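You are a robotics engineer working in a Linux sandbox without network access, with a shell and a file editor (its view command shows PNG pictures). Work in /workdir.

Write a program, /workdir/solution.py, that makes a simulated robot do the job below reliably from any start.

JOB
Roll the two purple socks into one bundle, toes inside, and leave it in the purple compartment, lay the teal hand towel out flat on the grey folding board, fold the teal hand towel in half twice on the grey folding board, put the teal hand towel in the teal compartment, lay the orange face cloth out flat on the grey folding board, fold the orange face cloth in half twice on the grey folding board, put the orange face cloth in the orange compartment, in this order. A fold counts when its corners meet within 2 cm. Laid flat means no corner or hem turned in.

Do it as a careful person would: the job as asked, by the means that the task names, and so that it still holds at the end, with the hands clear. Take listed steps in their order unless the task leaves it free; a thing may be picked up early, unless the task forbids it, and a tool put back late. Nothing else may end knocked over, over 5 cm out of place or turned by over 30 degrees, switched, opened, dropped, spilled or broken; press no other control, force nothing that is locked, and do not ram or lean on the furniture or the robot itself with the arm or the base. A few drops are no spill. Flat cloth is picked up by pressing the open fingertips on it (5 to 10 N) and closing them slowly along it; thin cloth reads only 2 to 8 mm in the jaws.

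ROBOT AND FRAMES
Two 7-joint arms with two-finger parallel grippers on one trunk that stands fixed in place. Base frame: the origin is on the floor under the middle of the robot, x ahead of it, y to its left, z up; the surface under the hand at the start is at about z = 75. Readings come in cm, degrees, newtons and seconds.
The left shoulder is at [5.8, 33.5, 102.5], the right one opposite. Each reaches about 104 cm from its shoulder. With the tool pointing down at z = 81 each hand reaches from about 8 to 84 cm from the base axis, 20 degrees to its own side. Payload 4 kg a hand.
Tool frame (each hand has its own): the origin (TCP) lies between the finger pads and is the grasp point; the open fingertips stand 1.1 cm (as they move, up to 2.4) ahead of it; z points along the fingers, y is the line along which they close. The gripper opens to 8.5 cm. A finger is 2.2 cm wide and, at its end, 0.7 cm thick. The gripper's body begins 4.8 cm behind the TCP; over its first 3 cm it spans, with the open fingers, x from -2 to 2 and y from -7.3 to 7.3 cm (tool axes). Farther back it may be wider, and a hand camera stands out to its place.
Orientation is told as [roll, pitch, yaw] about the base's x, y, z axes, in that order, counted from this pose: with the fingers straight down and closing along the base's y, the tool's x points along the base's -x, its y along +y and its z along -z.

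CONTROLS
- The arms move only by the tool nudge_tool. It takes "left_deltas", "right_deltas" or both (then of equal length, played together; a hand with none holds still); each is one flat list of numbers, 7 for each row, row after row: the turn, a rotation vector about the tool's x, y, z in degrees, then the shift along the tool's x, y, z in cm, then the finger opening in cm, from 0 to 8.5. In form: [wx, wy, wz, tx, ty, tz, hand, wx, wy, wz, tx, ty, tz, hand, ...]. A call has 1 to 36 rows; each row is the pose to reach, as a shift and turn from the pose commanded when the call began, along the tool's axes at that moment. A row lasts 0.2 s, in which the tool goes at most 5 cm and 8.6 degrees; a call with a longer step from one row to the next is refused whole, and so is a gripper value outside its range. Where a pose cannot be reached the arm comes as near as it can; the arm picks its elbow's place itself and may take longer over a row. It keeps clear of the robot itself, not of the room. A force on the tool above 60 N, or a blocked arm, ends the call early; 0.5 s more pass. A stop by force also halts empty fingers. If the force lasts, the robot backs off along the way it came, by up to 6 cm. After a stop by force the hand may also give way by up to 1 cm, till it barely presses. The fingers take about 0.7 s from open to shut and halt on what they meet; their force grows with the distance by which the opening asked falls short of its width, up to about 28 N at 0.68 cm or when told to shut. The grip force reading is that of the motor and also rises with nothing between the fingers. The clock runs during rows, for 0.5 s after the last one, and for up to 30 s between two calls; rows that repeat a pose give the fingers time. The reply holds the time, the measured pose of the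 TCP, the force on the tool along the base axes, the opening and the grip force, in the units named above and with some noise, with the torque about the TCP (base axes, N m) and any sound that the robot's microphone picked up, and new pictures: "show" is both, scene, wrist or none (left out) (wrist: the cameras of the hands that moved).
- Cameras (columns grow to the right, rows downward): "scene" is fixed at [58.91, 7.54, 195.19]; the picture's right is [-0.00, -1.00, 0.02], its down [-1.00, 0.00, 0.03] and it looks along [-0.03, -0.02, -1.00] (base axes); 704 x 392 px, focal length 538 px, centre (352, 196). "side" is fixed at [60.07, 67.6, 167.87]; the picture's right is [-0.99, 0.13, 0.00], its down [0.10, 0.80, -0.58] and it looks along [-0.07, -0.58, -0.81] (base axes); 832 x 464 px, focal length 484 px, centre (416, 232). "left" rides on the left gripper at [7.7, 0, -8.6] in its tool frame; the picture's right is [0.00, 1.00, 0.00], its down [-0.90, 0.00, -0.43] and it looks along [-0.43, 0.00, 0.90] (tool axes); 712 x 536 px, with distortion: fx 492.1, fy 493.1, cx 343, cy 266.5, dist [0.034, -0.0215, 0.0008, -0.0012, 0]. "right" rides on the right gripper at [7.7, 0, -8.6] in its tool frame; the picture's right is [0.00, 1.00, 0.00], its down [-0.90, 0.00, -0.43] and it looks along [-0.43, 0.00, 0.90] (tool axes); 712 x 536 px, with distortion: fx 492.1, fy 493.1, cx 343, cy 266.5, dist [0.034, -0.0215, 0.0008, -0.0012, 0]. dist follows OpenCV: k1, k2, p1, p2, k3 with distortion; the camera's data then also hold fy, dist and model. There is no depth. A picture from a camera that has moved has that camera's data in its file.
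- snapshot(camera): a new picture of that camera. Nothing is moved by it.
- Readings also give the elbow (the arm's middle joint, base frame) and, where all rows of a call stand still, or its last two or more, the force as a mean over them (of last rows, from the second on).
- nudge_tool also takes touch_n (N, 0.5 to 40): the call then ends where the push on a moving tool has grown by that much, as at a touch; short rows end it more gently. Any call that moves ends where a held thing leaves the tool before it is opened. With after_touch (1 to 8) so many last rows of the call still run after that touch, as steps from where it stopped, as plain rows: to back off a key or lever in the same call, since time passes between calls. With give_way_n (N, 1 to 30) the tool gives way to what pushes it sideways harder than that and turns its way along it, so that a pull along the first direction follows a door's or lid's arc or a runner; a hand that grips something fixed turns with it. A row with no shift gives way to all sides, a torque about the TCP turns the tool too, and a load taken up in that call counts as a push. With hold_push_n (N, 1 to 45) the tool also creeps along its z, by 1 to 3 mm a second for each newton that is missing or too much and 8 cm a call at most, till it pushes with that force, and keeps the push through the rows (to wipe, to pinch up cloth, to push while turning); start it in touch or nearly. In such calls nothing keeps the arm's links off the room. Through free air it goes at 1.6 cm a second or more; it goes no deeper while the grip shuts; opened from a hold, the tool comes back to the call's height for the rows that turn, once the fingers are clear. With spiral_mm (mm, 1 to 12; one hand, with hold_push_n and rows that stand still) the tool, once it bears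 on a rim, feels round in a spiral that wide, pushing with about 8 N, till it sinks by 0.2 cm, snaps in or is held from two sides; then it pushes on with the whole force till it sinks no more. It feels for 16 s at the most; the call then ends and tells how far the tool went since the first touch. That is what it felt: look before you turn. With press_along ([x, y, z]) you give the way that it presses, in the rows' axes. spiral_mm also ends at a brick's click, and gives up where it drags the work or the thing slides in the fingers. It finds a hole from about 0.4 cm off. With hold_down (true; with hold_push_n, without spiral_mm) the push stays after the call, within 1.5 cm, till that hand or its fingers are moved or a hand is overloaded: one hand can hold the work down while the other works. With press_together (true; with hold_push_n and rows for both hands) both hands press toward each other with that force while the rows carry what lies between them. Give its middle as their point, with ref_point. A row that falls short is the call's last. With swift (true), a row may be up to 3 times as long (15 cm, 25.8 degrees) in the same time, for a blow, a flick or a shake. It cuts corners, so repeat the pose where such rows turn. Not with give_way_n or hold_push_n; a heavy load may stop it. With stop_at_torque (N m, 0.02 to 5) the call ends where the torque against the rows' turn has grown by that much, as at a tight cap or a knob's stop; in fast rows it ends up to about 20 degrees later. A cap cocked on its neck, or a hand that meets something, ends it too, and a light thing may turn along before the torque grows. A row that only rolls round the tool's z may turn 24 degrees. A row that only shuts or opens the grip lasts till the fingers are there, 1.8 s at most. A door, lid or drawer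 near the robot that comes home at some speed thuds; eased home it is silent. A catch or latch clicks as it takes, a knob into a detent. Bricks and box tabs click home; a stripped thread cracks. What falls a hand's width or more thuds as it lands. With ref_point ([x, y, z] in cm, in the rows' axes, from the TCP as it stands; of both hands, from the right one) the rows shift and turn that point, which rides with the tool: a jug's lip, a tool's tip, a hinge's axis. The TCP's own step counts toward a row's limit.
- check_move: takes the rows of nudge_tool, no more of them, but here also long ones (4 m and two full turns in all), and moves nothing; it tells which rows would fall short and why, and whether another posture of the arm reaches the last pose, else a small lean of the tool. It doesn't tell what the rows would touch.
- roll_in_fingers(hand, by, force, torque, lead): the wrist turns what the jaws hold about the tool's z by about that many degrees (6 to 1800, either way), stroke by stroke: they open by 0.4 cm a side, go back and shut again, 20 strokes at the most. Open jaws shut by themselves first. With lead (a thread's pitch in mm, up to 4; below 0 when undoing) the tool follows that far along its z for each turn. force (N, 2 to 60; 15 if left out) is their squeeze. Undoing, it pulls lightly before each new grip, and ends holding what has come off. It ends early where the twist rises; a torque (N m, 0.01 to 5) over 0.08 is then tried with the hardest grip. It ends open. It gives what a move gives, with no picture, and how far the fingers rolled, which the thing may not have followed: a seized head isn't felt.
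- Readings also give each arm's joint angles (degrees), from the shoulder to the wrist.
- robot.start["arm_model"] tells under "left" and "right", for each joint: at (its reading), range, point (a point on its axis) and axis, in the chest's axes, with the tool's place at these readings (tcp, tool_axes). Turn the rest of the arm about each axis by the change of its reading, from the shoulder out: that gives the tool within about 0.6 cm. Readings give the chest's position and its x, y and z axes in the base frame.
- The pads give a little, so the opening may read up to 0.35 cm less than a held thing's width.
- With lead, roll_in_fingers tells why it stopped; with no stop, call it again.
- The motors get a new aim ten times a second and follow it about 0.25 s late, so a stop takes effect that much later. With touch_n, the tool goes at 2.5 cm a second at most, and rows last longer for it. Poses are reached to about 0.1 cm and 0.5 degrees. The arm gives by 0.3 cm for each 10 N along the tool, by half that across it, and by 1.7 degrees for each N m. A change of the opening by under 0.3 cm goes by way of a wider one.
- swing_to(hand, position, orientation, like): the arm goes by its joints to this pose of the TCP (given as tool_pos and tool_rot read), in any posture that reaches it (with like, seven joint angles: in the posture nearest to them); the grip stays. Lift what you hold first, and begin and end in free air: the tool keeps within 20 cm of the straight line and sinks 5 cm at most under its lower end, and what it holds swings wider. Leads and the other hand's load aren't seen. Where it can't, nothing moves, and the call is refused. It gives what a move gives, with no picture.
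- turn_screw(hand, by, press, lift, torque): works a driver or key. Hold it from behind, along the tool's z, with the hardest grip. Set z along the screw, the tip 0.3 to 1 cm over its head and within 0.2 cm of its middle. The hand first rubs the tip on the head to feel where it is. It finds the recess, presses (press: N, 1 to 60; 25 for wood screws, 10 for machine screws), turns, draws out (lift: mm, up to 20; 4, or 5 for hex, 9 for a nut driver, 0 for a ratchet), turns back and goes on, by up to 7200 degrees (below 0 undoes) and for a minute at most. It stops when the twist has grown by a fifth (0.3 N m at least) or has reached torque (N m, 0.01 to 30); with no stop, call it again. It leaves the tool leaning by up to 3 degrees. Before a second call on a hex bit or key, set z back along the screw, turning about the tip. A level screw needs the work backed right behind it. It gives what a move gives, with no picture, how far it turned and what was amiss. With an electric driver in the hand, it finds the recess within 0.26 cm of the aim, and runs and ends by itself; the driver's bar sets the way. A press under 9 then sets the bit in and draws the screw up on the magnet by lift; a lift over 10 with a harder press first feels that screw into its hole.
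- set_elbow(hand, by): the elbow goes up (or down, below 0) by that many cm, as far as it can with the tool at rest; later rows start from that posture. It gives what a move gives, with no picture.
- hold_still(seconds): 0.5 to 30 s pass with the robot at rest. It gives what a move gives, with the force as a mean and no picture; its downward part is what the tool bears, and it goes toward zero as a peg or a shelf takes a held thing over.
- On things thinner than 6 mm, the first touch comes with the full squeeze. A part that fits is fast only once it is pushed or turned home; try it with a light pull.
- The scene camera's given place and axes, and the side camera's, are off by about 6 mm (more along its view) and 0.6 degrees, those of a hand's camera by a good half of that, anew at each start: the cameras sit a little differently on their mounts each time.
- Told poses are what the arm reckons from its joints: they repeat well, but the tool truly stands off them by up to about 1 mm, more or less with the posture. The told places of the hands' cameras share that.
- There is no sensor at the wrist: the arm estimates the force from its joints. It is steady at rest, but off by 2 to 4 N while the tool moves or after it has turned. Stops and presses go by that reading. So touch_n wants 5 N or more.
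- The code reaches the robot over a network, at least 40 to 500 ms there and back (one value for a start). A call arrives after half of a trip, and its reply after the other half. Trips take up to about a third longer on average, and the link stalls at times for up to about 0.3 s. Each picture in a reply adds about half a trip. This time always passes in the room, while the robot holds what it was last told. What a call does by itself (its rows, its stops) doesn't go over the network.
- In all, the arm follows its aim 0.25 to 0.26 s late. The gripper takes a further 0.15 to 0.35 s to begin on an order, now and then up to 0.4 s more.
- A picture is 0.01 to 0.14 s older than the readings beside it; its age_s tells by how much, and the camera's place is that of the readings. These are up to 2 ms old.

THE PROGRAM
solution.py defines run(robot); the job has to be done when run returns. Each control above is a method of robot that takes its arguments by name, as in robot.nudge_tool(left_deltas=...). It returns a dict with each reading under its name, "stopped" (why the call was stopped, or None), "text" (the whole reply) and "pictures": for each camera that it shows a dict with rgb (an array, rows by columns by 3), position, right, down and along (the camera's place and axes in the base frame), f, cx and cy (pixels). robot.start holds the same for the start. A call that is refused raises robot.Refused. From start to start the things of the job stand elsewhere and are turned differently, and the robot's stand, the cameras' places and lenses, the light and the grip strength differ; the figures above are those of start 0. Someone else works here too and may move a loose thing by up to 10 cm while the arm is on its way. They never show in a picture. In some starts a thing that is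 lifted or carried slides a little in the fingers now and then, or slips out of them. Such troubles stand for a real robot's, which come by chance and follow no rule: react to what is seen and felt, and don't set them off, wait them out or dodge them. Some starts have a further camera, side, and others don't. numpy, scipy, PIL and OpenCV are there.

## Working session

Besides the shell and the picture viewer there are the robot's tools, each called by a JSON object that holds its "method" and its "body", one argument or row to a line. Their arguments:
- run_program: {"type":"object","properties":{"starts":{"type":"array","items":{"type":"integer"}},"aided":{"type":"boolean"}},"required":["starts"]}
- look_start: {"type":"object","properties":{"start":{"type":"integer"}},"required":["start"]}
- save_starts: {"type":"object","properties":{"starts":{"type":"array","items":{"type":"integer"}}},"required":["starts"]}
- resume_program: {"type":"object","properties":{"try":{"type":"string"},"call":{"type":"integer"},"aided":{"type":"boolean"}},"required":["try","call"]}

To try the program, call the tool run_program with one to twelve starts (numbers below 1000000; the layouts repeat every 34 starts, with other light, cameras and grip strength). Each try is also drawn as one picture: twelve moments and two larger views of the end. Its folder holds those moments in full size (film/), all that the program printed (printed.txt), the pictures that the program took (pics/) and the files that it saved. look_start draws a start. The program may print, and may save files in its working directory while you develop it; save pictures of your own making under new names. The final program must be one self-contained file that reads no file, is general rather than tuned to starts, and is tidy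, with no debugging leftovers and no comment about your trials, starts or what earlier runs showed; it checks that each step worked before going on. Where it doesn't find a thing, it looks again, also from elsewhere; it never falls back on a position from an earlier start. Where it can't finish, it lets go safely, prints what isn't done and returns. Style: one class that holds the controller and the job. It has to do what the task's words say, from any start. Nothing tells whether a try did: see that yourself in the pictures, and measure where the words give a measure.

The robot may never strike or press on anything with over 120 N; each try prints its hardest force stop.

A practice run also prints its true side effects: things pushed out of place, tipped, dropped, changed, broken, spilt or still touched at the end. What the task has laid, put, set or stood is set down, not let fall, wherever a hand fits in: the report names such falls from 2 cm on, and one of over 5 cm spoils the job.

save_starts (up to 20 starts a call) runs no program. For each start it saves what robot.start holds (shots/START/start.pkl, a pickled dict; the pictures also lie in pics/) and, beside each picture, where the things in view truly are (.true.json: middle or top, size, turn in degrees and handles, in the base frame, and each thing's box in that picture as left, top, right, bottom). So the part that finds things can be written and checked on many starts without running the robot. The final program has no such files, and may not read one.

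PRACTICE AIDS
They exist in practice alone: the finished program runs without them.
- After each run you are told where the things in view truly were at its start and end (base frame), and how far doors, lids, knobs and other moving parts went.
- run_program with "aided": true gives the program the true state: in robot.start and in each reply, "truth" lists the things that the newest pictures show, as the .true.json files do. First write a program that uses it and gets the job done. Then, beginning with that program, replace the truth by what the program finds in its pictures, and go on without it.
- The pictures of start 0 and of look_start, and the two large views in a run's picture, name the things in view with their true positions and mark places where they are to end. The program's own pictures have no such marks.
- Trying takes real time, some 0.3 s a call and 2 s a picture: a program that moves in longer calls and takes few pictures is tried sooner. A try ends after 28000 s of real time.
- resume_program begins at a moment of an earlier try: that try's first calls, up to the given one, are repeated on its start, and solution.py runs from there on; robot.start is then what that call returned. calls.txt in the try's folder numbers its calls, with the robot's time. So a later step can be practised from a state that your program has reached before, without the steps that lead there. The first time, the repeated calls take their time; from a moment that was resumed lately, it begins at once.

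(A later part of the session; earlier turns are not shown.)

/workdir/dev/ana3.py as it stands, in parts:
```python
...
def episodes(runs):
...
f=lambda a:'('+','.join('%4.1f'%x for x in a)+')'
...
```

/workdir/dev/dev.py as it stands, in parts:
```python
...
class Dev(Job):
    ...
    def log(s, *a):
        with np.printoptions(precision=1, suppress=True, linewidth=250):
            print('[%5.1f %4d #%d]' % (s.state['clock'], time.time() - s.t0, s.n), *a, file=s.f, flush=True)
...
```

```bash
cd /workdir/dev; python ana7.py f1 013 | sed 's/( /(/g; s/, /,/g'; python ana7.py f2 013 | sed 's/( /(/g; s/, /,/g'
```

```text
66o018 p2 L(-1.4,-1.3)R(1.1,-0.7)~0.2 | L(-0.6,-0.7)R(0.4,-0.7)~0.7 
66o055 p2 L(-0.3,-1.7)R(0.1,-0.9)~1.0 | L(-0.3,-1.6)R(-0.5,-1.0)~0.5 | L(-0.3,-1.6)R(0.4,-1.1)~0.3 
67t010 p2 L(1.3,-0.6)R(-0.3,-0.7)~0.1 | L(0.5,-0.8)R(-0.3,-0.7)~0.1 
67t026 p3 L(0.6,-0.9)R(2.0,-1.2)~0.3 | L(0.6,-0.9)R(1.8,-1.1)~0.7 | L(0.6,-0.9)R(1.5,-1.0)~0.8 
67t050 p3 L(0.8,0.0)R(0.0,-0.2)~0.7 | L(0.1,-1.0)R(-0.1,-0.3)~0.6 
68o017 p3 L(0.8,-1.1)R(-0.0,-0.4)~0.3 | L(-0.3,-1.0)R(-0.0,-0.4)~0.2 
68o055 p3  ABORT
69t011 p3 L(1.9,-0.8)R(1.5,-0.7)~0.2 | L(1.4,-1.0)R(0.8,-0.4)~0.5 | L(1.5,-0.8)R(0.9,-0.8)~0.5 | L(0.9,-0.9)R(0.9,-0.8)~0.8 
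69t042 p3 L(0.8,-1.2)R(1.5,-1.1)~0.3 | L(0.8,-1.2)R(1.3,-1.2)~0.6 | L(0.8,-1.2)R(0.8,-1.1)~0.7 
70o008 p3 L(1.2,0.1)R(1.6,-0.5)~1.1 | L(0.4,-0.1)R(1.2,-0.7)~1.2 | L(0.3,-0.6)R(0.7,-1.0)~1.1 
70o029 p2 L(-2.5,-1.3)R(-4.6,-0.1)~1.1 | L(-2.0,-0.9)R(-1.4,-0.6)~1.8 
70o058 p3 L(-1.0,-1.3)R(1.8,-1.2)~0.4 | L(-1.0,-1.2)R(0.9,-1.0)~1.0 
71o008 p2 L(0.4,-0.2)R(0.2,-0.7)~0.5 | L(-0.7,-1.3)R(0.3,-0.7)~0.3 | L(-0.4,-0.8)R(0.2,-0.7)~1.5 | L(-0.4,-0.7)R(0.3,-0.6)~1.1 | L(-0.4,-0.6)R(0.2,-0.6)~1.5 
71o039 p3 L(-0.3,-0.7)R(0.0,-0.6)~0.8 
73o018 p3  ABORT
73o037 p2 L(1.4,-0.3)R(0.3,-0.9)~0.2 | L(-0.2,-1.0)R(0.3,-0.9)~0.2 
73o053 p2 L(2.0,-1.0)R(1.2,-1.2)~0.2 | L(0.1,-1.5)R(0.2,-0.6)~1.3 | L(1.6,-0.7)R(0.2,-0.5)~0.5 | L(0.3,-1.2)R(0.2,-0.5)~0.7 
74t008 p2 L(0.7,-1.0)R(1.9,-1.6)~0.3 | L(0.7,-1.0)R(1.2,-1.3)~0.7 | L(0.7,-1.0)R(0.8,-1.1)~0.6 
74t034 p3 L(0.5,-0.9)R(0.7,-0.8)~0.4 | L(-0.9,-1.9)R(0.7,-0.8)~0.4 | L(0.0,-1.2)R(0.7,-0.8)~0.3 
75t009 p2 L(1.4,-1.1)R(0.4,-0.9)~0.2 | L(0.3,-1.3)R(0.4,-0.9)~0.7 
75t028 p2 L(0.9,-0.9)R(2.3,-0.7)~0.3 | L(0.3,-1.0)R(1.8,-1.0)~0.8 | L(0.4,-1.0)R(1.0,-1.2)~0.7 
76o010 p2 L(-0.2,-1.1)R(-0.4,-1.1)~0.4 | L(-0.2,-1.1)R(-0.2,-0.7)~0.4 
76o037 p3 L(-0.5,-1.1)R(1.0,-0.2)~2.1 | L(-1.3,-1.1)R(0.3,-0.7)~0.8 | L(-0.7,-0.6)R(0.3,-0.7)~0.6 
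77t008 p3 L(2.1,-1.4)R(2.6,-1.2)~1.3 | L(0.2,-1.6)R(1.6,-1.3)~0.9 | L(-0.4,-1.5)R(1.2,-1.3)~0.8 | L(1.0,-1.0)R(1.2,-1.3)~0.9 
77t040 p2  ABORT
78o008 p3 L(-0.6,-3.1)R(0.7,-0.0)~2.9 | L(-2.0,-1.8)R(0.6,-0.8)~0.7 | L(-0.5,-1.1)R(0.4,-0.3)~0.5 
78o027 p3 L(-0.1,-1.0)R(0.7,0.4)~1.3 | L(-1.2,-3.3)R(1.4,-2.9)~0.5 | L(-0.8,-2.1)R(0.6,-1.9)~1.3 
78o052 p2 L(-0.7,-1.4)R(0.1,-0.9)~0.5 
66o018 3.0 p2 ['0.7'] (0.1,-0.9)(-0.2,-1.4)(-0.3,-0.5) =1.4 ~1.5 | S(0.4,0.6) | (0.2,-0.6)(0.0,-0.8)(0.1,0.3) =1.1 ~1.2
66o055 3.0 p2 ['0.5'] (0.3,-1.1)(0.3,0.3)(-0.1,1.5) =2.6 ~2.5 | S(0.5,-2.0) | (0.8,-2.3)(1.1,-1.9)(0.5,-0.9) =2.4 ~2.4
67t010 4.5 p2 ['0.5'] (-0.5,-0.7)(-0.5,-1.1)(-1.5,0.3) =1.7 ~1.9 | S(1.4,-0.2) | (-0.4,-0.7)(-0.5,-1.1)(-0.9,0.0) =1.2 ~1.2
67t026 4.5 p3 ['0.6'] (1.5,-1.1)(0.5,-2.5)(-0.3,-1.0) =2.5 ~2.1 | S(1.8,0.4) | (2.6,-1.2)(2.0,-2.5)(1.9,-1.2) =3.2 ~1.5
67t050 4.5 p3 ['0.6'] (-1.0,-0.4)(-0.5,-1.2)(-0.6,-0.2) =1.3 ~1.5 | S(0.6,0.6)
68o017 4.5 p3 ['0.8'] (-0.1,-0.5)(0.3,-1.6)(-0.2,-0.3) =1.6 ~1.9 | S(0.6,0.8) | (-0.1,-0.5)(0.5,-0.4)(0.2,1.1) =1.6 ~1.7 | S(0.2,-1.0) | (-0.0,-0.9)(0.9,-1.4)(0.6,-0.3) =1.7 ~1.4
69t011 4.5 p3 ['0.7'] (1.0,-0.8)(1.0,-2.1)(-0.5,-1.0) =2.3 ~2.1 | S(1.3,0.9) | (1.5,-1.0)(1.9,-2.1)(0.8,-1.2) =2.8 ~1.8 | S(0.1,1.2) | (1.6,-1.0)(1.3,-1.2)(0.0,0.4) =2.1 ~1.7
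69t042 4.5 p3 ['0.6'] (1.0,-1.2)(1.0,-1.5)(0.2,-1.4) =1.8 ~1.1
70o008 3.0 p3 ['0.8'] (0.5,-1.0)(0.8,-1.7)(0.6,-0.7) =1.9 ~1.8 | S(0.4,0.8) | (0.4,-0.7)(0.9,-0.9)(0.6,0.6) =1.5 ~1.5
70o029 3.0 p2 ['0.7'] (-1.5,-0.6)(-2.0,-0.1)(0.5,0.3) =2.5 ~2.1 | S(-1.4,0.4) | (-1.8,-0.5)(-2.7,0.0)(-1.4,0.9) =2.7 ~1.7
70o058 4.5 p3 ['0.7'] (0.9,-1.3)(0.1,-2.0)(0.7,-1.2) =2.0 ~1.8 | S(0.0,0.8)
71o008 4.5 p2 ['0.7'] (-0.2,-0.7)(-0.4,-1.6)(-1.7,0.3) =2.3 ~2.2 | S(1.8,0.2) | (1.0,-0.8)(1.5,-1.8)(0.5,-0.1) =2.3 ~1.7
71o039 3.0 p3 ['0.6'] (-0.6,-0.7)(-0.7,-1.2)(-0.5,0.3) =1.5 ~1.4
73o037 3.0 p2 ['0.7'] (0.4,-0.9)(-0.2,-1.1)(-0.1,0.7) =1.8 ~1.5 | S(0.4,-0.4) | (0.6,-1.2)(0.0,-1.5)(0.3,0.2) =1.7 ~1.6
73o053 3.0 p2 ['0.6'] (0.3,-0.7)(0.0,-0.5)(-0.9,0.6) =1.8 ~1.6 | S(1.4,-0.3) | (1.1,-1.1)(1.1,-1.0)(0.5,-0.3) =1.6 ~0.8
74t008 3.0 p2 ['0.8'] (1.0,-1.0)(1.2,-2.4)(0.3,-1.7) =2.7 ~1.5
74t034 3.0 p3 ['0.7'] (0.6,-0.7)(0.2,-1.3)(0.4,-0.8) =1.3 ~1.4
75t009 3.0 p2 ['0.6'] (0.3,-0.9)(-0.2,-1.1)(-1.0,-0.4) =1.4 ~2.0 | S(1.6,0.3) | (0.9,-1.0)(0.8,-1.3)(0.7,-0.6) =1.5 ~1.1
75t028 3.0 p2 ['0.6'] (1.0,-1.3)(0.9,-1.7)(0.3,-1.1) =1.9 ~1.1
76o010 4.5 p2 ['0.7'] (-0.3,-1.2)(-0.5,-1.7)(-0.4,-0.4) =1.8 ~1.9 | S(0.6,0.8) | (-0.3,-1.2)(-0.6,-1.5)(-0.9,0.8) =2.3 ~1.8
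76o037 4.5 p3 ['0.7'] (0.1,-0.6)(0.5,-1.7)(0.8,-0.0) =1.8 ~2.1
77t008 4.5 p3 ['0.7'] (1.4,-1.3)(1.3,-1.3)(-0.1,0.2) =2.1 ~2.4 | S(1.2,-1.0) | (1.5,-1.6)(2.2,-2.3)(1.1,-1.4) =3.2 ~1.6
78o008 3.0 p3 ['0.7'] (0.1,-0.5)(0.7,-1.2)(0.3,-0.1) =1.4 ~1.4
78o027 3.0 p3 ['0.7'] (0.6,-1.9)(0.5,-1.7)(1.0,-1.4) =2.0 ~0.8
78o052 4.5 p2 ['0.7'] (-0.0,-1.0)(-0.0,-1.0)(0.7,-0.6) =1.0 ~1.1
```

```bash
cd /workdir/dev; cat > ana8.py <<'EOF'
import sys,json,glob,re,numpy as np
from ana3 import episodes,spread,f
rows=[]
for d,E in episodes(sys.argv[2:]):
    L={int(m.group(1)):l for l in open(d+'/log.txt') if 'hold_push_n' in l for m in [re.search(r'#(\d+)\]',l)]}
    for i,x in enumerate(E):
        if x['tag']!='stroke' or x['stage']!=sys.argv[1]: continue
        y=[y for y in E[i+1:] if 'col' in y]
        if not y: continue
        y=y[0]; n=[k for k in L if x['n']<k<y['n']]
        if not n: continue
        for h,v in x['strokes'].items():
            sh=np.array(v[-1]); e=sh/np.linalg.norm(sh); m=re.search(r' %s \[([^\]]*)\] F \[([^\]]*)\]'%h[0],L[n[0]]); z=float(m.group(1).split()[2])-2.4
            ids=([3,2] if h=='left' else [0,1]) if x['stage']=='f1' else ([0,1,2,3] if h=='right' else [3,2,1,0])
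            D=(y['c']-x['c'])[ids]@e; cmd=np.linalg.norm(sh)+(.5 if len(v)==3 else .3)
            rows.append((h[0],'z%.1f'%z,d[-2:]+x['what'][0],'p%d'%x['P']['push'],'F%s'%m.group(2).split()[2],f(sh[:2]),'zt%.1f'%x['c'][ids[-1]][2],'share',f(D/cmd)))
for r in sorted(rows): print(*r)
EOF
python ana8.py f1 013 012| sed 's/( /(/g; s/, /,/g' | awk '{printf "%s%s", $0, (NR%2?"   |  ":"\n")}'; echo; python ana8.py f2 013 012| sed 's/( /(/g; s/, /,/g'
```

```text
Traceback (most recent call last):
  File "/workdir/dev/ana8.py", line 5, in <module>
    L={int(m.group(1)):l for l in open(d+'/log.txt') if 'hold_push_n' in l for m in [re.search(r'#(\d+)\]',l)]}
           ^^^^^^^
AttributeError: 'NoneType' object has no attribute 'group'
Traceback (most recent call last):
  File "/workdir/dev/ana8.py", line 5, in <module>
    L={int(m.group(1)):l for l in open(d+'/log.txt') if 'hold_push_n' in l for m in [re.search(r'#(\d+)\]',l)]}
           ^^^^^^^
AttributeError: 'NoneType' object has no attribute 'group'
```

```bash
cd /workdir/dev; sed -i "s/if 'hold_push_n' in l for/if 'hold_push_n' in l and l[0]=='[' for/" ana8.py; python ana8.py f1 013 012| sed 's/( /(/g; s/, /,/g' | awk '{printf "%s%s", $0, (NR%2?"   |  ":"\n")}'; echo; python ana8.py f2 013 012| sed 's/( /(/g; s/, /,/g'
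```

```text
l z0.6 55t p4 F3 (-1.9,-0.1) zt1.2 share (0.4,0.4)   |  l z0.6 55t p4 F5 (-1.9,-0.0) zt1.1 share (0.6,0.6)
l z0.6 58t p4 F4 (-1.2,0.1) zt0.8 share (0.3,0.4)   |  l z0.6 63t p2 F4 (-2.4,0.3) zt1.1 share (0.2,0.6)
l z0.6 74t p3 F3 (-0.9,-0.4) zt2.0 share (0.1,1.2)   |  l z0.6 76o p3 F3 (2.2,-0.3) zt0.6 share (0.7,0.9)
l z0.7 56o p2 F2 (2.0,0.6) zt1.4 share (0.5,0.7)   |  l z0.7 58t p2 F2 (-2.4,-0.5) zt1.1 share (0.0,0.8)
l z0.7 62t p2 F3 (-1.7,0.5) zt1.0 share (0.1,0.5)   |  l z0.7 63t p2 F2 (-1.3,0.9) zt1.2 share (0.0,0.3)
l z0.7 67t p2 F3 (-1.4,-0.4) zt1.6 share (0.4,0.8)   |  l z0.7 68o p3 F2 (-0.9,-0.1) zt1.3 share (0.1,0.8)
l z0.7 69t p3 F3 (-1.2,-0.2) zt1.6 share (0.2,0.6)   |  l z0.7 70o p3 F1 (0.8,-0.9) zt1.4 share (0.4,0.6)
l z0.7 71o p2 F2 (1.6,-0.2) zt1.5 share (0.6,0.6)   |  l z0.7 71o p2 F2 (-0.2,-0.8) zt1.7 share (0.1,1.2)
l z0.7 71o p2 F2 (-1.0,-0.3) zt1.8 share (0.8,0.8)   |  l z0.7 73o p2 F1 (1.1,0.3) zt1.6 share (-0.0,1.0)
l z0.7 73o p2 F2 (-1.2,-0.4) zt1.6 share (0.1,0.9)   |  l z0.7 73o p2 F2 (-1.3,-0.5) zt1.8 share (0.0,0.9)
l z0.7 74t p3 F2 (0.9,0.6) zt2.0 share (0.0,0.7)   |  l z0.7 75t p2 F3 (-0.7,0.0) zt1.2 share (0.2,0.7)
l z0.7 75t p2 F3 (-1.4,0.0) zt1.5 share (0.2,0.8)   |  l z0.7 77t p3 F2 (1.2,0.4) zt1.1 share (0.1,0.9)
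l z0.7 77t p3 F4 (-3.4,0.1) zt1.1 share (0.2,0.7)   |  l z0.7 78o p3 F4 (2.3,0.7) zt0.5 share (0.3,0.8)
l z0.8 56o p2 F2 (1.6,0.6) zt1.4 share (0.1,0.4)   |  l z0.8 60t p2 F1 (-2.0,0.1) zt-0.0 share (0.0,0.0)
l z0.8 64t p2 F1 (-1.2,-0.8) zt1.0 share (0.5,1.1)   |  l z0.8 69t p3 F2 (-1.2,-0.0) zt1.7 share (0.7,0.6)
l z0.8 69t p3 F2 (-2.0,-0.2) zt1.5 share (0.5,0.7)   |  l z0.8 70o p2 F3 (1.4,0.1) zt1.1 share (0.4,0.7)
l z0.8 70o p3 F3 (-1.1,0.2) zt1.0 share (0.6,1.0)   |  l z0.8 71o p2 F1 (1.1,0.5) zt1.6 share (0.3,0.6)
l z0.8 73o p2 F2 (-1.9,-0.0) zt1.2 share (0.5,1.3)   |  l z0.8 76o p3 F3 (-1.5,0.4) zt1.1 share (0.5,0.8)
l z0.8 77t p3 F2 (-1.1,0.2) zt1.1 share (0.2,0.5)   |  l z0.8 78o p3 F3 (-2.2,0.9) zt0.8 share (0.2,0.8)
l z0.8 78o p3 F5 (0.9,1.9) zt1.1 share (0.4,0.9)   |  l z0.9 60t p2 F0 (-2.0,0.1) zt-0.0 share (0.0,0.0)
l z0.9 62t p2 F1 (-1.2,0.4) zt1.3 share (0.1,0.5)   |  l z0.9 66o p2 F2 (1.2,0.6) zt2.0 share (0.2,0.7)
l z1.2 67t p3 F4 (-0.4,-0.9) zt1.2 share (0.2,1.0)   |  r z-0.3 60t p2 F1 (1.4,0.4) zt0.4 share (0.3,0.3)
r z0.4 58t p4 F3 (1.3,-0.6) zt2.2 share (0.1,0.7)   |  r z0.5 58t p4 F5 (-1.6,-0.1) zt1.4 share (0.1,0.6)
r z0.6 58t p4 F4 (-1.7,-0.3) zt1.6 share (0.6,0.7)   |  r z0.7 56o p2 F3 (1.8,-0.2) zt3.4 share (-0.2,0.8)
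r z0.7 61o p2 F2 (2.3,-0.5) zt1.1 share (0.2,0.9)   |  r z0.7 63t p2 F2 (-1.3,-0.0) zt1.3 share (0.1,0.6)
r z0.7 66o p2 F1 (0.9,0.1) zt1.7 share (0.3,0.9)   |  r z0.7 66o p2 F1 (-1.2,-0.4) zt1.7 share (0.2,0.6)
r z0.7 67t p3 F2 (-1.2,-0.5) zt1.1 share (0.0,0.2)   |  r z0.7 67t p3 F2 (-1.8,0.3) zt1.1 share (0.7,0.7)
r z0.7 67t p3 F4 (-0.6,-0.6) zt2.7 share (0.1,0.2)   |  r z0.7 69t p3 F2 (-0.8,-0.3) zt1.0 share (0.1,0.4)
r z0.7 75t p2 F1 (-1.4,-0.7) zt1.5 share (0.1,0.5)   |  r z0.7 75t p2 F3 (-2.2,-0.5) zt1.4 share (0.5,0.7)
r z0.7 76o p3 F2 (-0.9,-0.7) zt1.9 share (0.3,0.8)   |  r z0.7 78o p3 F1 (-0.6,-2.6) zt1.2 share (0.0,1.0)
r z0.7 78o p3 F5 (-0.5,-0.7) zt2.1 share (0.0,0.5)   |  r z0.8 56o p2 F2 (1.2,0.5) zt2.3 share (0.0,0.3)
r z0.8 56o p2 F3 (2.0,-0.0) zt1.7 share (0.8,0.9)   |  r z0.8 57o p4 F3 (1.1,0.6) zt0.8 share (0.2,0.4)
r z0.8 59t p2 F2 (0.8,-0.8) zt2.5 share (0.0,0.9)   |  r z0.8 62t p2 F2 (1.1,-0.3) zt1.9 share (0.3,1.0)
r z0.8 66o p2 F1 (-0.8,-0.2) zt1.6 share (0.1,0.6)   |  r z0.8 69t p3 F3 (-1.2,0.4) zt1.0 share (0.8,0.9)
r z0.8 69t p3 F4 (-0.4,-0.6) zt1.3 share (0.0,0.2)   |  r z0.8 70o p3 F2 (-1.6,0.3) zt1.6 share (0.5,1.0)
r z0.8 70o p3 F3 (-1.5,-0.1) zt1.6 share (0.7,0.9)   |  r z0.8 73o p2 F2 (-1.1,0.6) zt0.9 share (0.2,0.9)
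r z0.8 74t p2 F2 (-1.2,-0.3) zt1.3 share (0.1,0.3)   |  r z0.8 74t p2 F3 (-2.0,0.4) zt1.3 share (0.4,0.7)
r z0.8 77t p3 F2 (-2.6,-0.1) zt1.9 share (0.6,0.9)   |  r z0.8 77t p3 F3 (-1.5,-0.4) zt1.4 share (0.1,0.3)
r z0.8 78o p3 F1 (-0.9,2.0) zt0.4 share (0.5,1.0)   |  r z0.9 70o p2 F2 (3.8,0.1) zt0.8 share (0.2,0.9)
r z0.9 70o p3 F2 (-0.7,-0.4) zt1.8 share (0.2,0.6)   |  r z0.9 76o p2 F1 (0.4,0.6) zt1.9 share (0.0,0.4)
r z1.0 69t p3 F2 (-1.4,-0.0) zt1.3 share (0.2,0.5)   |  r z1.1 57o p2 F2 (1.7,-0.7) zt1.6 share (0.0,0.3)

l z1.2 58t p4 F3 (0.4,-0.8) zt2.1 share (0.0,0.1,0.5,0.8)
l z1.4 57o p4 F2 (-0.0,1.0) zt2.3 share (0.0,0.4,0.5,0.9)
l z1.5 55t p4 F3 (0.6,0.7) zt2.3 share (0.0,0.1,0.1,0.9)
l z1.6 64t p2 F1 (0.7,0.6) zt1.8 share (0.0,0.0,0.1,0.9)
l z1.7 59t p2 F2 (0.5,0.8) zt2.0 share (0.0,0.0,0.2,0.6)
l z1.8 61o p2 F2 (0.2,-1.6) zt2.1 share (0.0,0.0,0.6,1.2)
l z1.9 57o p2 F2 (0.0,-0.9) zt2.1 share (-0.1,0.0,0.6,0.9)
l z2.1 65o p4 F3 (0.2,1.8) zt2.1 share (0.0,0.0,0.0,0.0)
r z1.3 71o p2 F2 (1.8,0.2) zt1.9 share (0.0,0.5,0.8,0.9)
r z1.4 67t p3 F1 (1.8,0.4) zt2.7 share (0.0,0.5,0.6,0.9)
r z1.5 66o p2 F2 (0.5,-2.0) zt2.4 share (0.1,0.6,1.0,1.0)
r z1.5 68o p3 F2 (0.6,0.8) zt2.6 share (0.0,0.0,0.7,0.9)
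r z1.5 68o p3 F3 (0.2,-1.0) zt2.3 share (0.1,0.3,0.8,1.0)
r z1.5 75t p2 F2 (1.6,0.3) zt2.2 share (0.0,0.3,0.4,0.8)
r z1.5 77t p3 F1 (1.2,-1.0) zt2.1 share (0.1,0.2,0.7,1.0)
r z1.6 66o p2 F2 (0.4,0.6) zt2.3 share (0.0,0.3,0.5,0.7)
r z1.6 69t p3 F2 (1.3,0.9) zt1.6 share (0.0,0.1,0.4,0.5)
r z1.6 70o p2 F1 (-1.4,0.4) zt3.1 share (0.0,0.2,0.4,1.0)
r z1.6 70o p3 F2 (0.4,0.8) zt2.1 share (0.0,0.2,0.5,0.8)
r z1.6 73o p2 F0 (1.4,-0.3) zt2.1 share (0.0,0.5,0.6,0.8)
r z1.7 69t p3 F2 (0.1,1.2) zt1.9 share (0.0,0.0,0.5,0.9)
r z1.8 76o p2 F2 (0.6,0.8) zt2.4 share (0.0,0.0,0.1,0.4)
r z1.9 67t p2 F1 (1.4,-0.2) zt1.6 share (0.0,0.1,0.0,0.3)
r z1.9 73o p2 F1 (0.4,-0.4) zt3.4 share (0.0,0.3,0.4,0.6)
```

```bash
cd /workdir/dev; ls -la; wc -l *.py; cat build.sh; cat a_head.py b_arm.py
```

```text
total 312
drwxr-xr-x 3 agent agent  4096 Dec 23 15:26 .
drwxr-xr-x 8 agent agent  4096 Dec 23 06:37 ..
-rw-r--r-- 1 agent agent  4579 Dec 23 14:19 a_head.py
-rw-r--r-- 1 agent agent   836 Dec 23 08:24 ana.py
-rw-r--r-- 1 agent agent  1602 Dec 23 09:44 ana2.py
-rw-r--r-- 1 agent agent  2489 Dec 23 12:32 ana3.py
-rw-r--r-- 1 agent agent   725 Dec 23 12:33 ana4.py
-rw-r--r-- 1 agent agent   608 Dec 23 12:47 ana5.py
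-rw-r--r-- 1 agent agent  2548 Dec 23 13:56 ana6.py
-rw-r--r-- 1 agent agent  1953 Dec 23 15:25 ana7.py
-rw-r--r-- 1 agent agent  1082 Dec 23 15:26 ana8.py
-rw-r--r-- 1 agent agent  9897 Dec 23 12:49 b_arm.py
-rwxr-xr-x 1 agent agent   158 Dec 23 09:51 build.sh
-rw-r--r-- 1 agent agent 13833 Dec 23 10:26 c_see.py
-rw-r--r-- 1 agent agent   970 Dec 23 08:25 crop.py
-rw-r--r-- 1 agent agent  1189 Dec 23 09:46 crop2.py
-rw-r--r-- 1 agent agent  1249 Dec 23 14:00 crop3.py
-rw-r--r-- 1 agent agent  6710 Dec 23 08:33 d_socks.py
-rw-r--r-- 1 agent agent  5259 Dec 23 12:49 dev.py
-rw-r--r-- 1 agent agent  5822 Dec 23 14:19 e10.py
-rw-r--r-- 1 agent agent  1708 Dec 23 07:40 e5.py
-rw-r--r-- 1 agent agent  3181 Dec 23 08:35 e6.py
-rw-r--r-- 1 agent agent  2073 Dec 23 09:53 e7.py
-rw-r--r-- 1 agent agent  2140 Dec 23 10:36 e8.py
-rw-r--r-- 1 agent agent 11723 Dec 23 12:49 e9.py
-rw-r--r-- 1 agent agent 13024 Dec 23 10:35 e_cloth.py
-rw-r--r-- 1 agent agent 11319 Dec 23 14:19 f_fold.py
-rw-r--r-- 1 agent agent 10908 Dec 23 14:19 f_fold_old.txt
-rw-r--r-- 1 agent agent  3765 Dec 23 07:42 fake.py
-rw-r--r-- 1 agent agent  1479 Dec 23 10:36 g_job.py
-rw-r--r-- 1 agent agent  1085 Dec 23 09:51 mk_table.py
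-rw-r--r-- 1 agent agent   701 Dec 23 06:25 mont.py
drwxr-xr-x 2 agent agent  4096 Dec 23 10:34 old
-rw-r--r-- 1 agent agent   795 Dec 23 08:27 pinches.py
-rw-r--r-- 1 agent agent  1047 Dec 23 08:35 plans.py
-rw-r--r-- 1 agent agent  1069 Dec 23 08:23 sheet.py
-rw-r--r-- 1 agent agent  1413 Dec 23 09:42 sheet2.py
-rw-r--r-- 1 agent agent  1079 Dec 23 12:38 show_top.py
-rw-r--r-- 1 agent agent  1143 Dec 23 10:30 t_bin.py
-rw-r--r-- 1 agent agent  1391 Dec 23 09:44 t_choice.py
-rw-r--r-- 1 agent agent  1777 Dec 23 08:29 t_corner.py
-rw-r--r-- 1 agent agent  1312 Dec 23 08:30 t_corner2.py
-rw-r--r-- 1 agent agent  1050 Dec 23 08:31 t_corner3.py
-rw-r--r-- 1 agent agent  1035 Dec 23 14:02 t_end.py
-rw-r--r-- 1 agent agent  1002 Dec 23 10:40 t_fake.py
-rw-r--r-- 1 agent agent   916 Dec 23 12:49 t_fake2.py
-rw-r--r-- 1 agent agent   933 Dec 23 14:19 t_fake3.py
-rw-r--r-- 1 agent agent  1889 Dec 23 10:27 t_fit.py
-rw-r--r-- 1 agent agent  1892 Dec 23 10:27 t_fit2.py
-rw-r--r-- 1 agent agent  3788 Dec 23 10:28 t_fit3.py
-rw-r--r-- 1 agent agent  1547 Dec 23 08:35 t_pair.py
-rw-r--r-- 1 agent agent  1410 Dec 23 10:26 t_set.py
-rw-r--r-- 1 agent agent   657 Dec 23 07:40 t_spot.py
-rw-r--r-- 1 agent agent  2046 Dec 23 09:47 t_top.py
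-rw-r--r-- 1 agent agent  1112 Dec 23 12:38 t_top2.py
-rw-r--r-- 1 agent agent  1280 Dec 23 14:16 t_top3.py
-rw-r--r-- 1 agent agent  3042 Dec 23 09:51 table.py
-rw-r--r-- 1 agent agent   427 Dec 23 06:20 truth.py
-rw-r--r-- 1 agent agent  2437 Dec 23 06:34 v1.py
-rw-r--r-- 1 agent agent  1434 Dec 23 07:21 v2.py
   148 a_head.py
    11 ana.py
    19 ana2.py
    30 ana3.py
    10 ana4.py
    10 ana5.py
    26 ana6.py
    22 ana7.py
    17 ana8.py
   193 b_arm.py
   265 c_see.py
    13 crop.py
    15 crop2.py
    15 crop3.py
   114 d_socks.py
    73 dev.py
    78 e10.py
    29 e5.py
    44 e6.py
    34 e7.py
    31 e8.py
   156 e9.py
   210 e_cloth.py
   197 f_fold.py
    45 fake.py
    36 g_job.py
    13 mk_table.py
    13 mont.py
    14 pinches.py
    18 plans.py
    15 sheet.py
    19 sheet2.py
    13 show_top.py
    16 t_bin.py
    26 t_choice.py
    25 t_corner.py
    12 t_corner2.py
    18 t_corner3.py
    16 t_end.py
    17 t_fake.py
    17 t_fake2.py
    17 t_fake3.py
    27 t_fit.py
    22 t_fit2.py
    52 t_fit3.py
    18 t_pair.py
    22 t_set.py
    13 t_spot.py
    31 t_top.py
    18 t_top2.py
    17 t_top3.py
     1 table.py
    11 truth.py
    43 v1.py
    22 v2.py
  2407 total
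#!/bin/bash
cd /workdir/dev; cat a_head.py b_arm.py c_see.py d_socks.py e_cloth.py f_fold.py $( [ -f g_job.py ] && echo g_job.py ) dev.py $@ > ../solution.py
"""Roll a pair of socks, fold two cloths and sort all three into their compartments.

All places are in the folding board's frame: the origin on the middle of its top,
u away from the robot, v to the left, z up, in cm.
"""
import re

import cv2
import numpy as np
from scipy import ndimage, optimize
from scipy.spatial.transform import Rotation

HANDS = ('left', 'right')
SIDE = {'left': 1, 'right': -1}
OPEN = 8.5
UP = np.array([0.0, 0.0, 1.0])
DOWN = np.diag([-1.0, 1.0, -1.0])
CAMERA = np.array([7.7, 0.0, -8.6])
CAMERA_AIM = np.array([-0.43, 0.0, 0.903])
POSTURE = (0, 35, -20, 80, 0, 70)

MAT = (18.5, 21.45)
BACK = 19.6
FLOOR = -0.7
CLOTH_SIZE = {'teal': (39.5, 24.5), 'orange': (24.5, 24.5)}
DRAG_OUT, DRAG_BACK = (0, 0.15, 0.4, 1), (0, 0.05, 0.45, 1)
HAND_HULL = ((0, 5.0, -6, 1.5), (0, -5.0, -6, 1.5), (7.7, 0, -9, 3.5), (0, 0, -14, 5.0), (0, 0, -31, 6.5))

CELL = 0.1
U, V = np.meshgrid(np.arange(24, -26, -CELL), np.arange(64, -64, -CELL), indexing='ij')
GRID = np.stack([U, V, 0 * U], -1)
ON_MAT = (np.abs(U) < MAT[0] - 0.6) & (np.abs(V) < MAT[1] - 0.6)
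AT_BOARD = (np.abs(U) < MAT[0] + 5.5) & (np.abs(V) < MAT[1] + 3)


class GaveUp(Exception):
    pass


def vec(*values):
    return np.array(values, float)


def at(point, z):
    return vec(point[0], point[1], z)


def length(v):
    return float(np.linalg.norm(v))


def unit(v):
    return v / max(length(v), 1e-9)


def way(degrees):
    return vec(np.cos(np.radians(degrees)), np.sin(np.radians(degrees)), 0)


def heading(v):
    return float(np.degrees(np.arctan2(v[1], v[0])))


def wrap(degrees, around=0.0, period=360.0):
    return (degrees - around + period / 2) % period - period / 2 + around


def turn(axis, degrees):
    return Rotation.from_rotvec(unit(axis) * np.radians(degrees)).as_matrix()


def tilt(toward, degrees):
    """The turn that makes downward fingers point toward a heading."""
    return turn(way(toward - 90), degrees)


def attitude(yaw, lean=0.0, toward=0.0):
    return tilt(toward, lean) @ turn(UP, yaw) @ DOWN


def angle_between(a, b):
    return float(np.degrees(Rotation.from_matrix(a.T @ b).magnitude()))


def tip_ahead(opening):
    return 2.4 - 1.3 * (opening / OPEN) ** 2


def over(tip, axes, opening):
    """The TCP that puts the fingertips' middle over tip and their lowest edge at its height."""
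    low = 1.0 * abs(axes[2, 0]) + (opening / 2 + 0.6) * abs(axes[2, 1])
    return tip + low * UP - tip_ahead(opening) * axes[:, 2]


def cell(points):
    """The plan's rows and columns at these points."""
    return tuple(np.clip(np.round((GRID[0, 0, k] - points[..., k]) / CELL).astype(int), 0, U.shape[k] - 1) for k in (0, 1))


def disc(radius):
    size = 2 * round(radius / CELL) + 1
    return cv2.getStructuringElement(cv2.MORPH_ELLIPSE, (size, size))


def morph(mask, how, radius):
    return cv2.morphologyEx(mask.astype('u1'), how, disc(radius)) > 0


def area(mask):
    return float(mask.sum()) * CELL ** 2


def blobs(mask, least):
    """The mask's connected parts of at least that area, holes filled, the largest first."""
    labels, count = ndimage.label(mask)
    sizes = np.bincount(labels.ravel(), minlength=count + 1)[1:] * CELL ** 2
    return [ndimage.binary_fill_holes(labels == k + 1) for k in np.argsort(-sizes) if sizes[k] >= least]


def resample(line, step):
    run = np.r_[0, np.cumsum(np.linalg.norm(np.diff(line, axis=0), axis=1))]
    return np.stack([np.interp(np.arange(0, run[-1], step), run, column) for column in line.T], -1)


def outline(mask):
    """The mask's rim, anticlockwise, one point a millimetre."""
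    rim = max(cv2.findContours(mask.astype('u1'), cv2.RETR_EXTERNAL, cv2.CHAIN_APPROX_NONE)[0], key=len)[:, 0]
    rim = ndimage.gaussian_filter1d(GRID[rim[:, 1], rim[:, 0]], 1.5, axis=0, mode='wrap')
    rim = resample(np.vstack([rim, rim[:1]]), 0.1)
    return rim if np.cross(rim, np.roll(rim, -1, 0))[:, 2].sum() > 0 else rim[::-1]


def box(mask):
    """The corners of a roughly oblong mask: near left, near right, far right, far left."""
    rim = outline(mask)
    yaw = wrap(cv2.minAreaRect(rim[:, :2].astype('f4'))[2], 0, 90)
    return np.array([rim[np.argmax(rim @ way(yaw + a))] + 0.15 * way(yaw + a) for a in (135, 225, 315, 45)])


def facing(corners, k):
    """The two directions in which an oblong's near corner k faces: toward the robot and to the side."""
    return np.array([unit(corners[:2].sum(0) - corners[2:].sum(0)), unit(corners[[k, 3 - k]].sum(0) - corners[[1 - k, 2 + k]].sum(0))])


def widest(points):
    return float(np.linalg.norm(points[:, None] - points, axis=-1).max())



class Job:
    def __init__(self, robot):
        self.robot = robot
        self.state = dict(robot.start)
        self.grip = {hand: OPEN for hand in HANDS}
        self.origin, self.axes = np.zeros(3), np.eye(3)
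        self.mount = {hand: np.zeros(6) for hand in HANDS}
        self.white = {}
        self.bins = {}
        self.last_held, self.missed = [], []

    # Arms

    def pos(self, hand):
        return self.axes.T @ (vec(*self.state[hand + '_tool_pos']) - self.origin)

    def rot(self, hand):
        told = Rotation.from_euler('xyz', self.state[hand + '_tool_rot'], degrees=True)
        return self.axes.T @ told.as_matrix() @ DOWN

    def tip(self, hand):
        return self.pos(hand) + tip_ahead(self.grip[hand]) * self.rot(hand)[:, 2]

    def holds(self, hand):
        return self.grip[hand] == 0 and self.state[hand + '_opening'] > 0.09

    def local(self, *point):
        return self.axes.T @ (vec(*point) - self.origin)

    def shoulder(self, hand):
        return self.local(6.0, 33.5 * SIDE[hand], 102.5)

    def nearer_hand(self, *points):
        return min(HANDS, key=lambda hand: max(length(p - self.shoulder(hand)) for p in points))

    def wrist_yaw(self, hand, yaw, period=360.0):
        """The yaw that equals this one and lies in the middle of what the wrist can turn."""
        middle = 150 if period == 360 else 75
        return wrap(yaw, middle * SIDE[hand] - heading(self.axes[:, 0]), period)

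    def reaches(self, hand, point, axes):
        """Whether the arm gets there: elbow up, wrist neither straight nor at its stop, hand clear of the wall."""
        if any(point[0] + axes[0] @ ball[:3] + ball[3] > BACK for ball in HAND_HULL):
            return False
        arm = point - 31.0 * axes[:, 2] - self.shoulder(hand)
        span = length(arm)
        if not 30 < span < 71.5 or length(arm - 42 * UP) < 37:
            return False
        along = arm / span
        rise = unit(UP - along * along[2])
        bend = np.arccos((span ** 2 + 31.4 ** 2 - 42.1 ** 2) / (2 * span * 31.4))
        forearm = along * np.cos(bend) - rise * np.sin(bend)
        beneath = -along * np.sin(bend) - rise * np.cos(bend)
        return forearm @ axes[:, 2] > -0.3 and beneath @ axes[:, 2] > 0.2

    def fit(self, hand, tip, axes, opening=0.0):
        """A pose with the fingertips at tip, leaning only as far from axes as the arm's reach demands."""
        outward = heading(tip - self.shoulder(hand))
        for lean in range(0, 64, 2):
            leans = [turn(axes[:, 1], s * lean) for s in (1, -1)] + [tilt(outward, s * max(lean - 8, 0)) for s in (1, -1)]
            for option in leans:
                pose = over(tip, option @ axes, opening), option @ axes
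                if self.reaches(hand, *pose):
                    return pose
        axes = tilt(outward, 50) @ axes
        return over(tip, axes, opening), axes

    def call(self, name, **args):
        reply = getattr(self.robot, name)(**args)
        self.state.update(reply, pictures=reply.get('pictures') or {})
        return reply

    def move(self, paths, step=4.6, spin=8.2, show=None, retries=3, **options):
        """Take the hands through their waypoints (position, axes, opening; None or nothing keeps one)."""
        now = {h: (self.pos(h), self.rot(h), self.grip[h]) for h in paths}
        base, rows = dict(now), {h: [] for h in paths}
        for k in range(max(map(len, paths.values()))):
            goal, count = {}, 1
            for h, path in paths.items():
                given = (tuple(path[k]) if k < len(path) else ()) + (None,) * 3
                goal[h] = tuple(old if new is None else new for old, new in zip(now[h], given))
                count = max(count, length(goal[h][0] - now[h][0]) / step, angle_between(now[h][1], goal[h][1]) / spin)
            count = int(np.ceil(count - 1e-6))
            for h in paths:
                (p0, r0, g0), (p1, r1, g1) = now[h], goal[h]
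                swing = Rotation.from_matrix(r0.T @ r1).as_rotvec()
                for f in np.arange(1, count + 1) / count:
                    rows[h].append((p0 + f * (p1 - p0), r0 @ Rotation.from_rotvec(f * swing).as_matrix(), g0 + f * (g1 - g0)))
            now = goal
        total, first = len(next(iter(rows.values()))), 0
        while first < total:
            last = first + 1
            while last < min(total, first + 36) and all(angle_between(base[h][1], rows[h][last][1]) < 170 for h in paths):
                last += 1
            args = dict(options, show=show) if show and last == total else dict(options)
            for h in paths:
                p0, r0, _ = base[h]
                flat = []
                for p, r, g in rows[h][first:last]:
                    flat += [*Rotation.from_matrix(r0.T @ r).as_rotvec(degrees=True), *(r0.T @ (p - p0)), np.clip(g, 0, OPEN)]
                args[h + '_deltas'] = [round(float(x), 4) for x in flat]
                base[h] = rows[h][last - 1]
                self.grip[h] = base[h][2]
            stopped = self.call('nudge_tool', **args)['stopped']
            if stopped:
                row = re.search(r'row (\d+)', stopped)
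                done = min(first + int(row.group(1)), last) - 1 if row else first
                for h in paths:
                    self.grip[h] = rows[h][done][2]
                if 'left the tool' not in stopped or not retries:
                    return False
                rest = {h: rows[h][done:] for h in paths}
                if 'hold_push_n' in options:
                    rest = {h: [(at(p, self.pos(h)[2]), r, g) for p, r, g in rest[h]] for h in paths}
                return self.move(rest, step * 1.02, spin * 1.02, show, retries - 1, **options)
            if any(length(self.pos(h) - base[h][0]) > 2.5 for h in paths):
                return False
            first = last
        return True

    def swing(self, hand, point, axes):
        """Go by the joints to a pose, in the posture that leaves the arm the most room."""
        world = self.axes @ axes
        yaw = wrap(heading(world[:, 1]) - 90, 150 * SIDE[hand])
        try:
            self.call('swing_to', hand=hand, position=(self.axes @ point + self.origin).tolist(),
                      orientation=Rotation.from_matrix(world @ DOWN).as_euler('xyz', degrees=True).tolist(),
                      like=[*POSTURE, 150 - yaw * SIDE[hand]])
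        except self.robot.Refused:
            return False
        return True

    def wound_up(self, hand):
        joints = self.state[hand + '_joint angles']
        yaw = wrap(heading((self.axes @ self.rot(hand))[:, 1]) - 90, 150 * SIDE[hand])
        return (abs(joints[2] - POSTURE[2]) > 55 or abs(joints[4]) > 80 or joints[5] < 0
                or abs(joints[6] + yaw * SIDE[hand] - 150) > 130)

    def travel(self, poses, clear=11.0, show=None):
        """Bring empty hands to these poses (position, axes, opening), passing well above the table."""
        paths = {}
        for h, (point, axes, opening) in poses.items():
            here, held = self.pos(h), self.rot(h)
            start, end = at(here, max(here[2], clear)), at(point, max(point[2], clear))
            yaws = [self.wrist_yaw(h, heading(r[:, 1]) - 90) for r in (held, axes)]
            half = (yaws[1] - yaws[0]) / 2
            one, other = turn(UP, half) @ held, turn(UP, -half) @ axes
            upright = Rotation.from_matrix([one, other]).mean().as_matrix()
            aim = unit(held[:, 2] + axes[:, 2])
            normal = np.cross(upright[:, 2], aim)
            midway = turn(normal + 1e-9, np.degrees(np.arcsin(min(length(normal), 1)))) @ upright
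            paths[h] = [(start,), ((start + end) / 2, midway, opening), (end, axes), (point,), ()]
        arrived = self.move(paths, step=9, spin=17, swift=True, show=show)
        astray = [h for h in poses if self.wound_up(h) or length(self.pos(h) - poses[h][0]) > 1
                  or angle_between(self.rot(h), poses[h][1]) > 4]
        if astray or not arrived:
            for h in astray:
                if self.pos(h)[2] < clear + 4:
                    self.move({h: [(at(self.pos(h), clear + 4),)]})
                self.swing(h, at(poses[h][0], max(poses[h][0][2], clear + 4)), poses[h][1])
            arrived = self.move({h: [poses[h], ()] for h in poses}, show=show)
        return arrived

    def pinch(self, grips, watch=None, push=7.5):
        """Press the open fingertips on cloth and close them; grips: tip, axes, opening and a shift while closing.

        With watch (colour, mask) it first looks whether the thing still lies as it was seen.
        """
        poses = {h: self.fit(h, tip, axes, width) for h, (tip, axes, width, _) in grips.items()}
        if not self.travel({h: (p + 7 * UP, r, grips[h][2]) for h, (p, r) in poses.items()}, show='wrist' if watch else None):
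            return False
        if watch and self.moved(list(grips), *watch):
            return False
        if not self.move({h: [(p + 2 * UP,), (p + 0.9 * UP,), (p + 0.3 * UP,)] for h, (p, r) in poses.items()}, step=3):
            return False
        paths = {}
        for h, (_, _, width, shift) in grips.items():
            shift = shift if length(shift) else 0.35 * poses[h][1][:, 0]
            closing = [(self.pos(h) + f * shift, None, (1 - f) * width) for f in np.arange(1, 8) / 7]
            paths[h] = [()] * 4 + closing + [()] * 2
        self.move(paths, hold_push_n=push, show='wrist')
        return all(self.holds(h) for h in grips)

    def let_go(self, hands, width=3.0, shift=0 * UP, away=0 * UP):
        """Open while shifting, slide off and rise."""
        paths = {}
        for h in hands:
            p = self.pos(h) + shift
            paths[h] = [(p - shift / 2, None, width / 2), (p, None, width), (), (), (p + away + 0.6 * UP,), (p + 1.2 * away + 3 * UP,),
                        (p + 1.2 * away + 6 * UP,)]
        self.move(paths, step=3)
```

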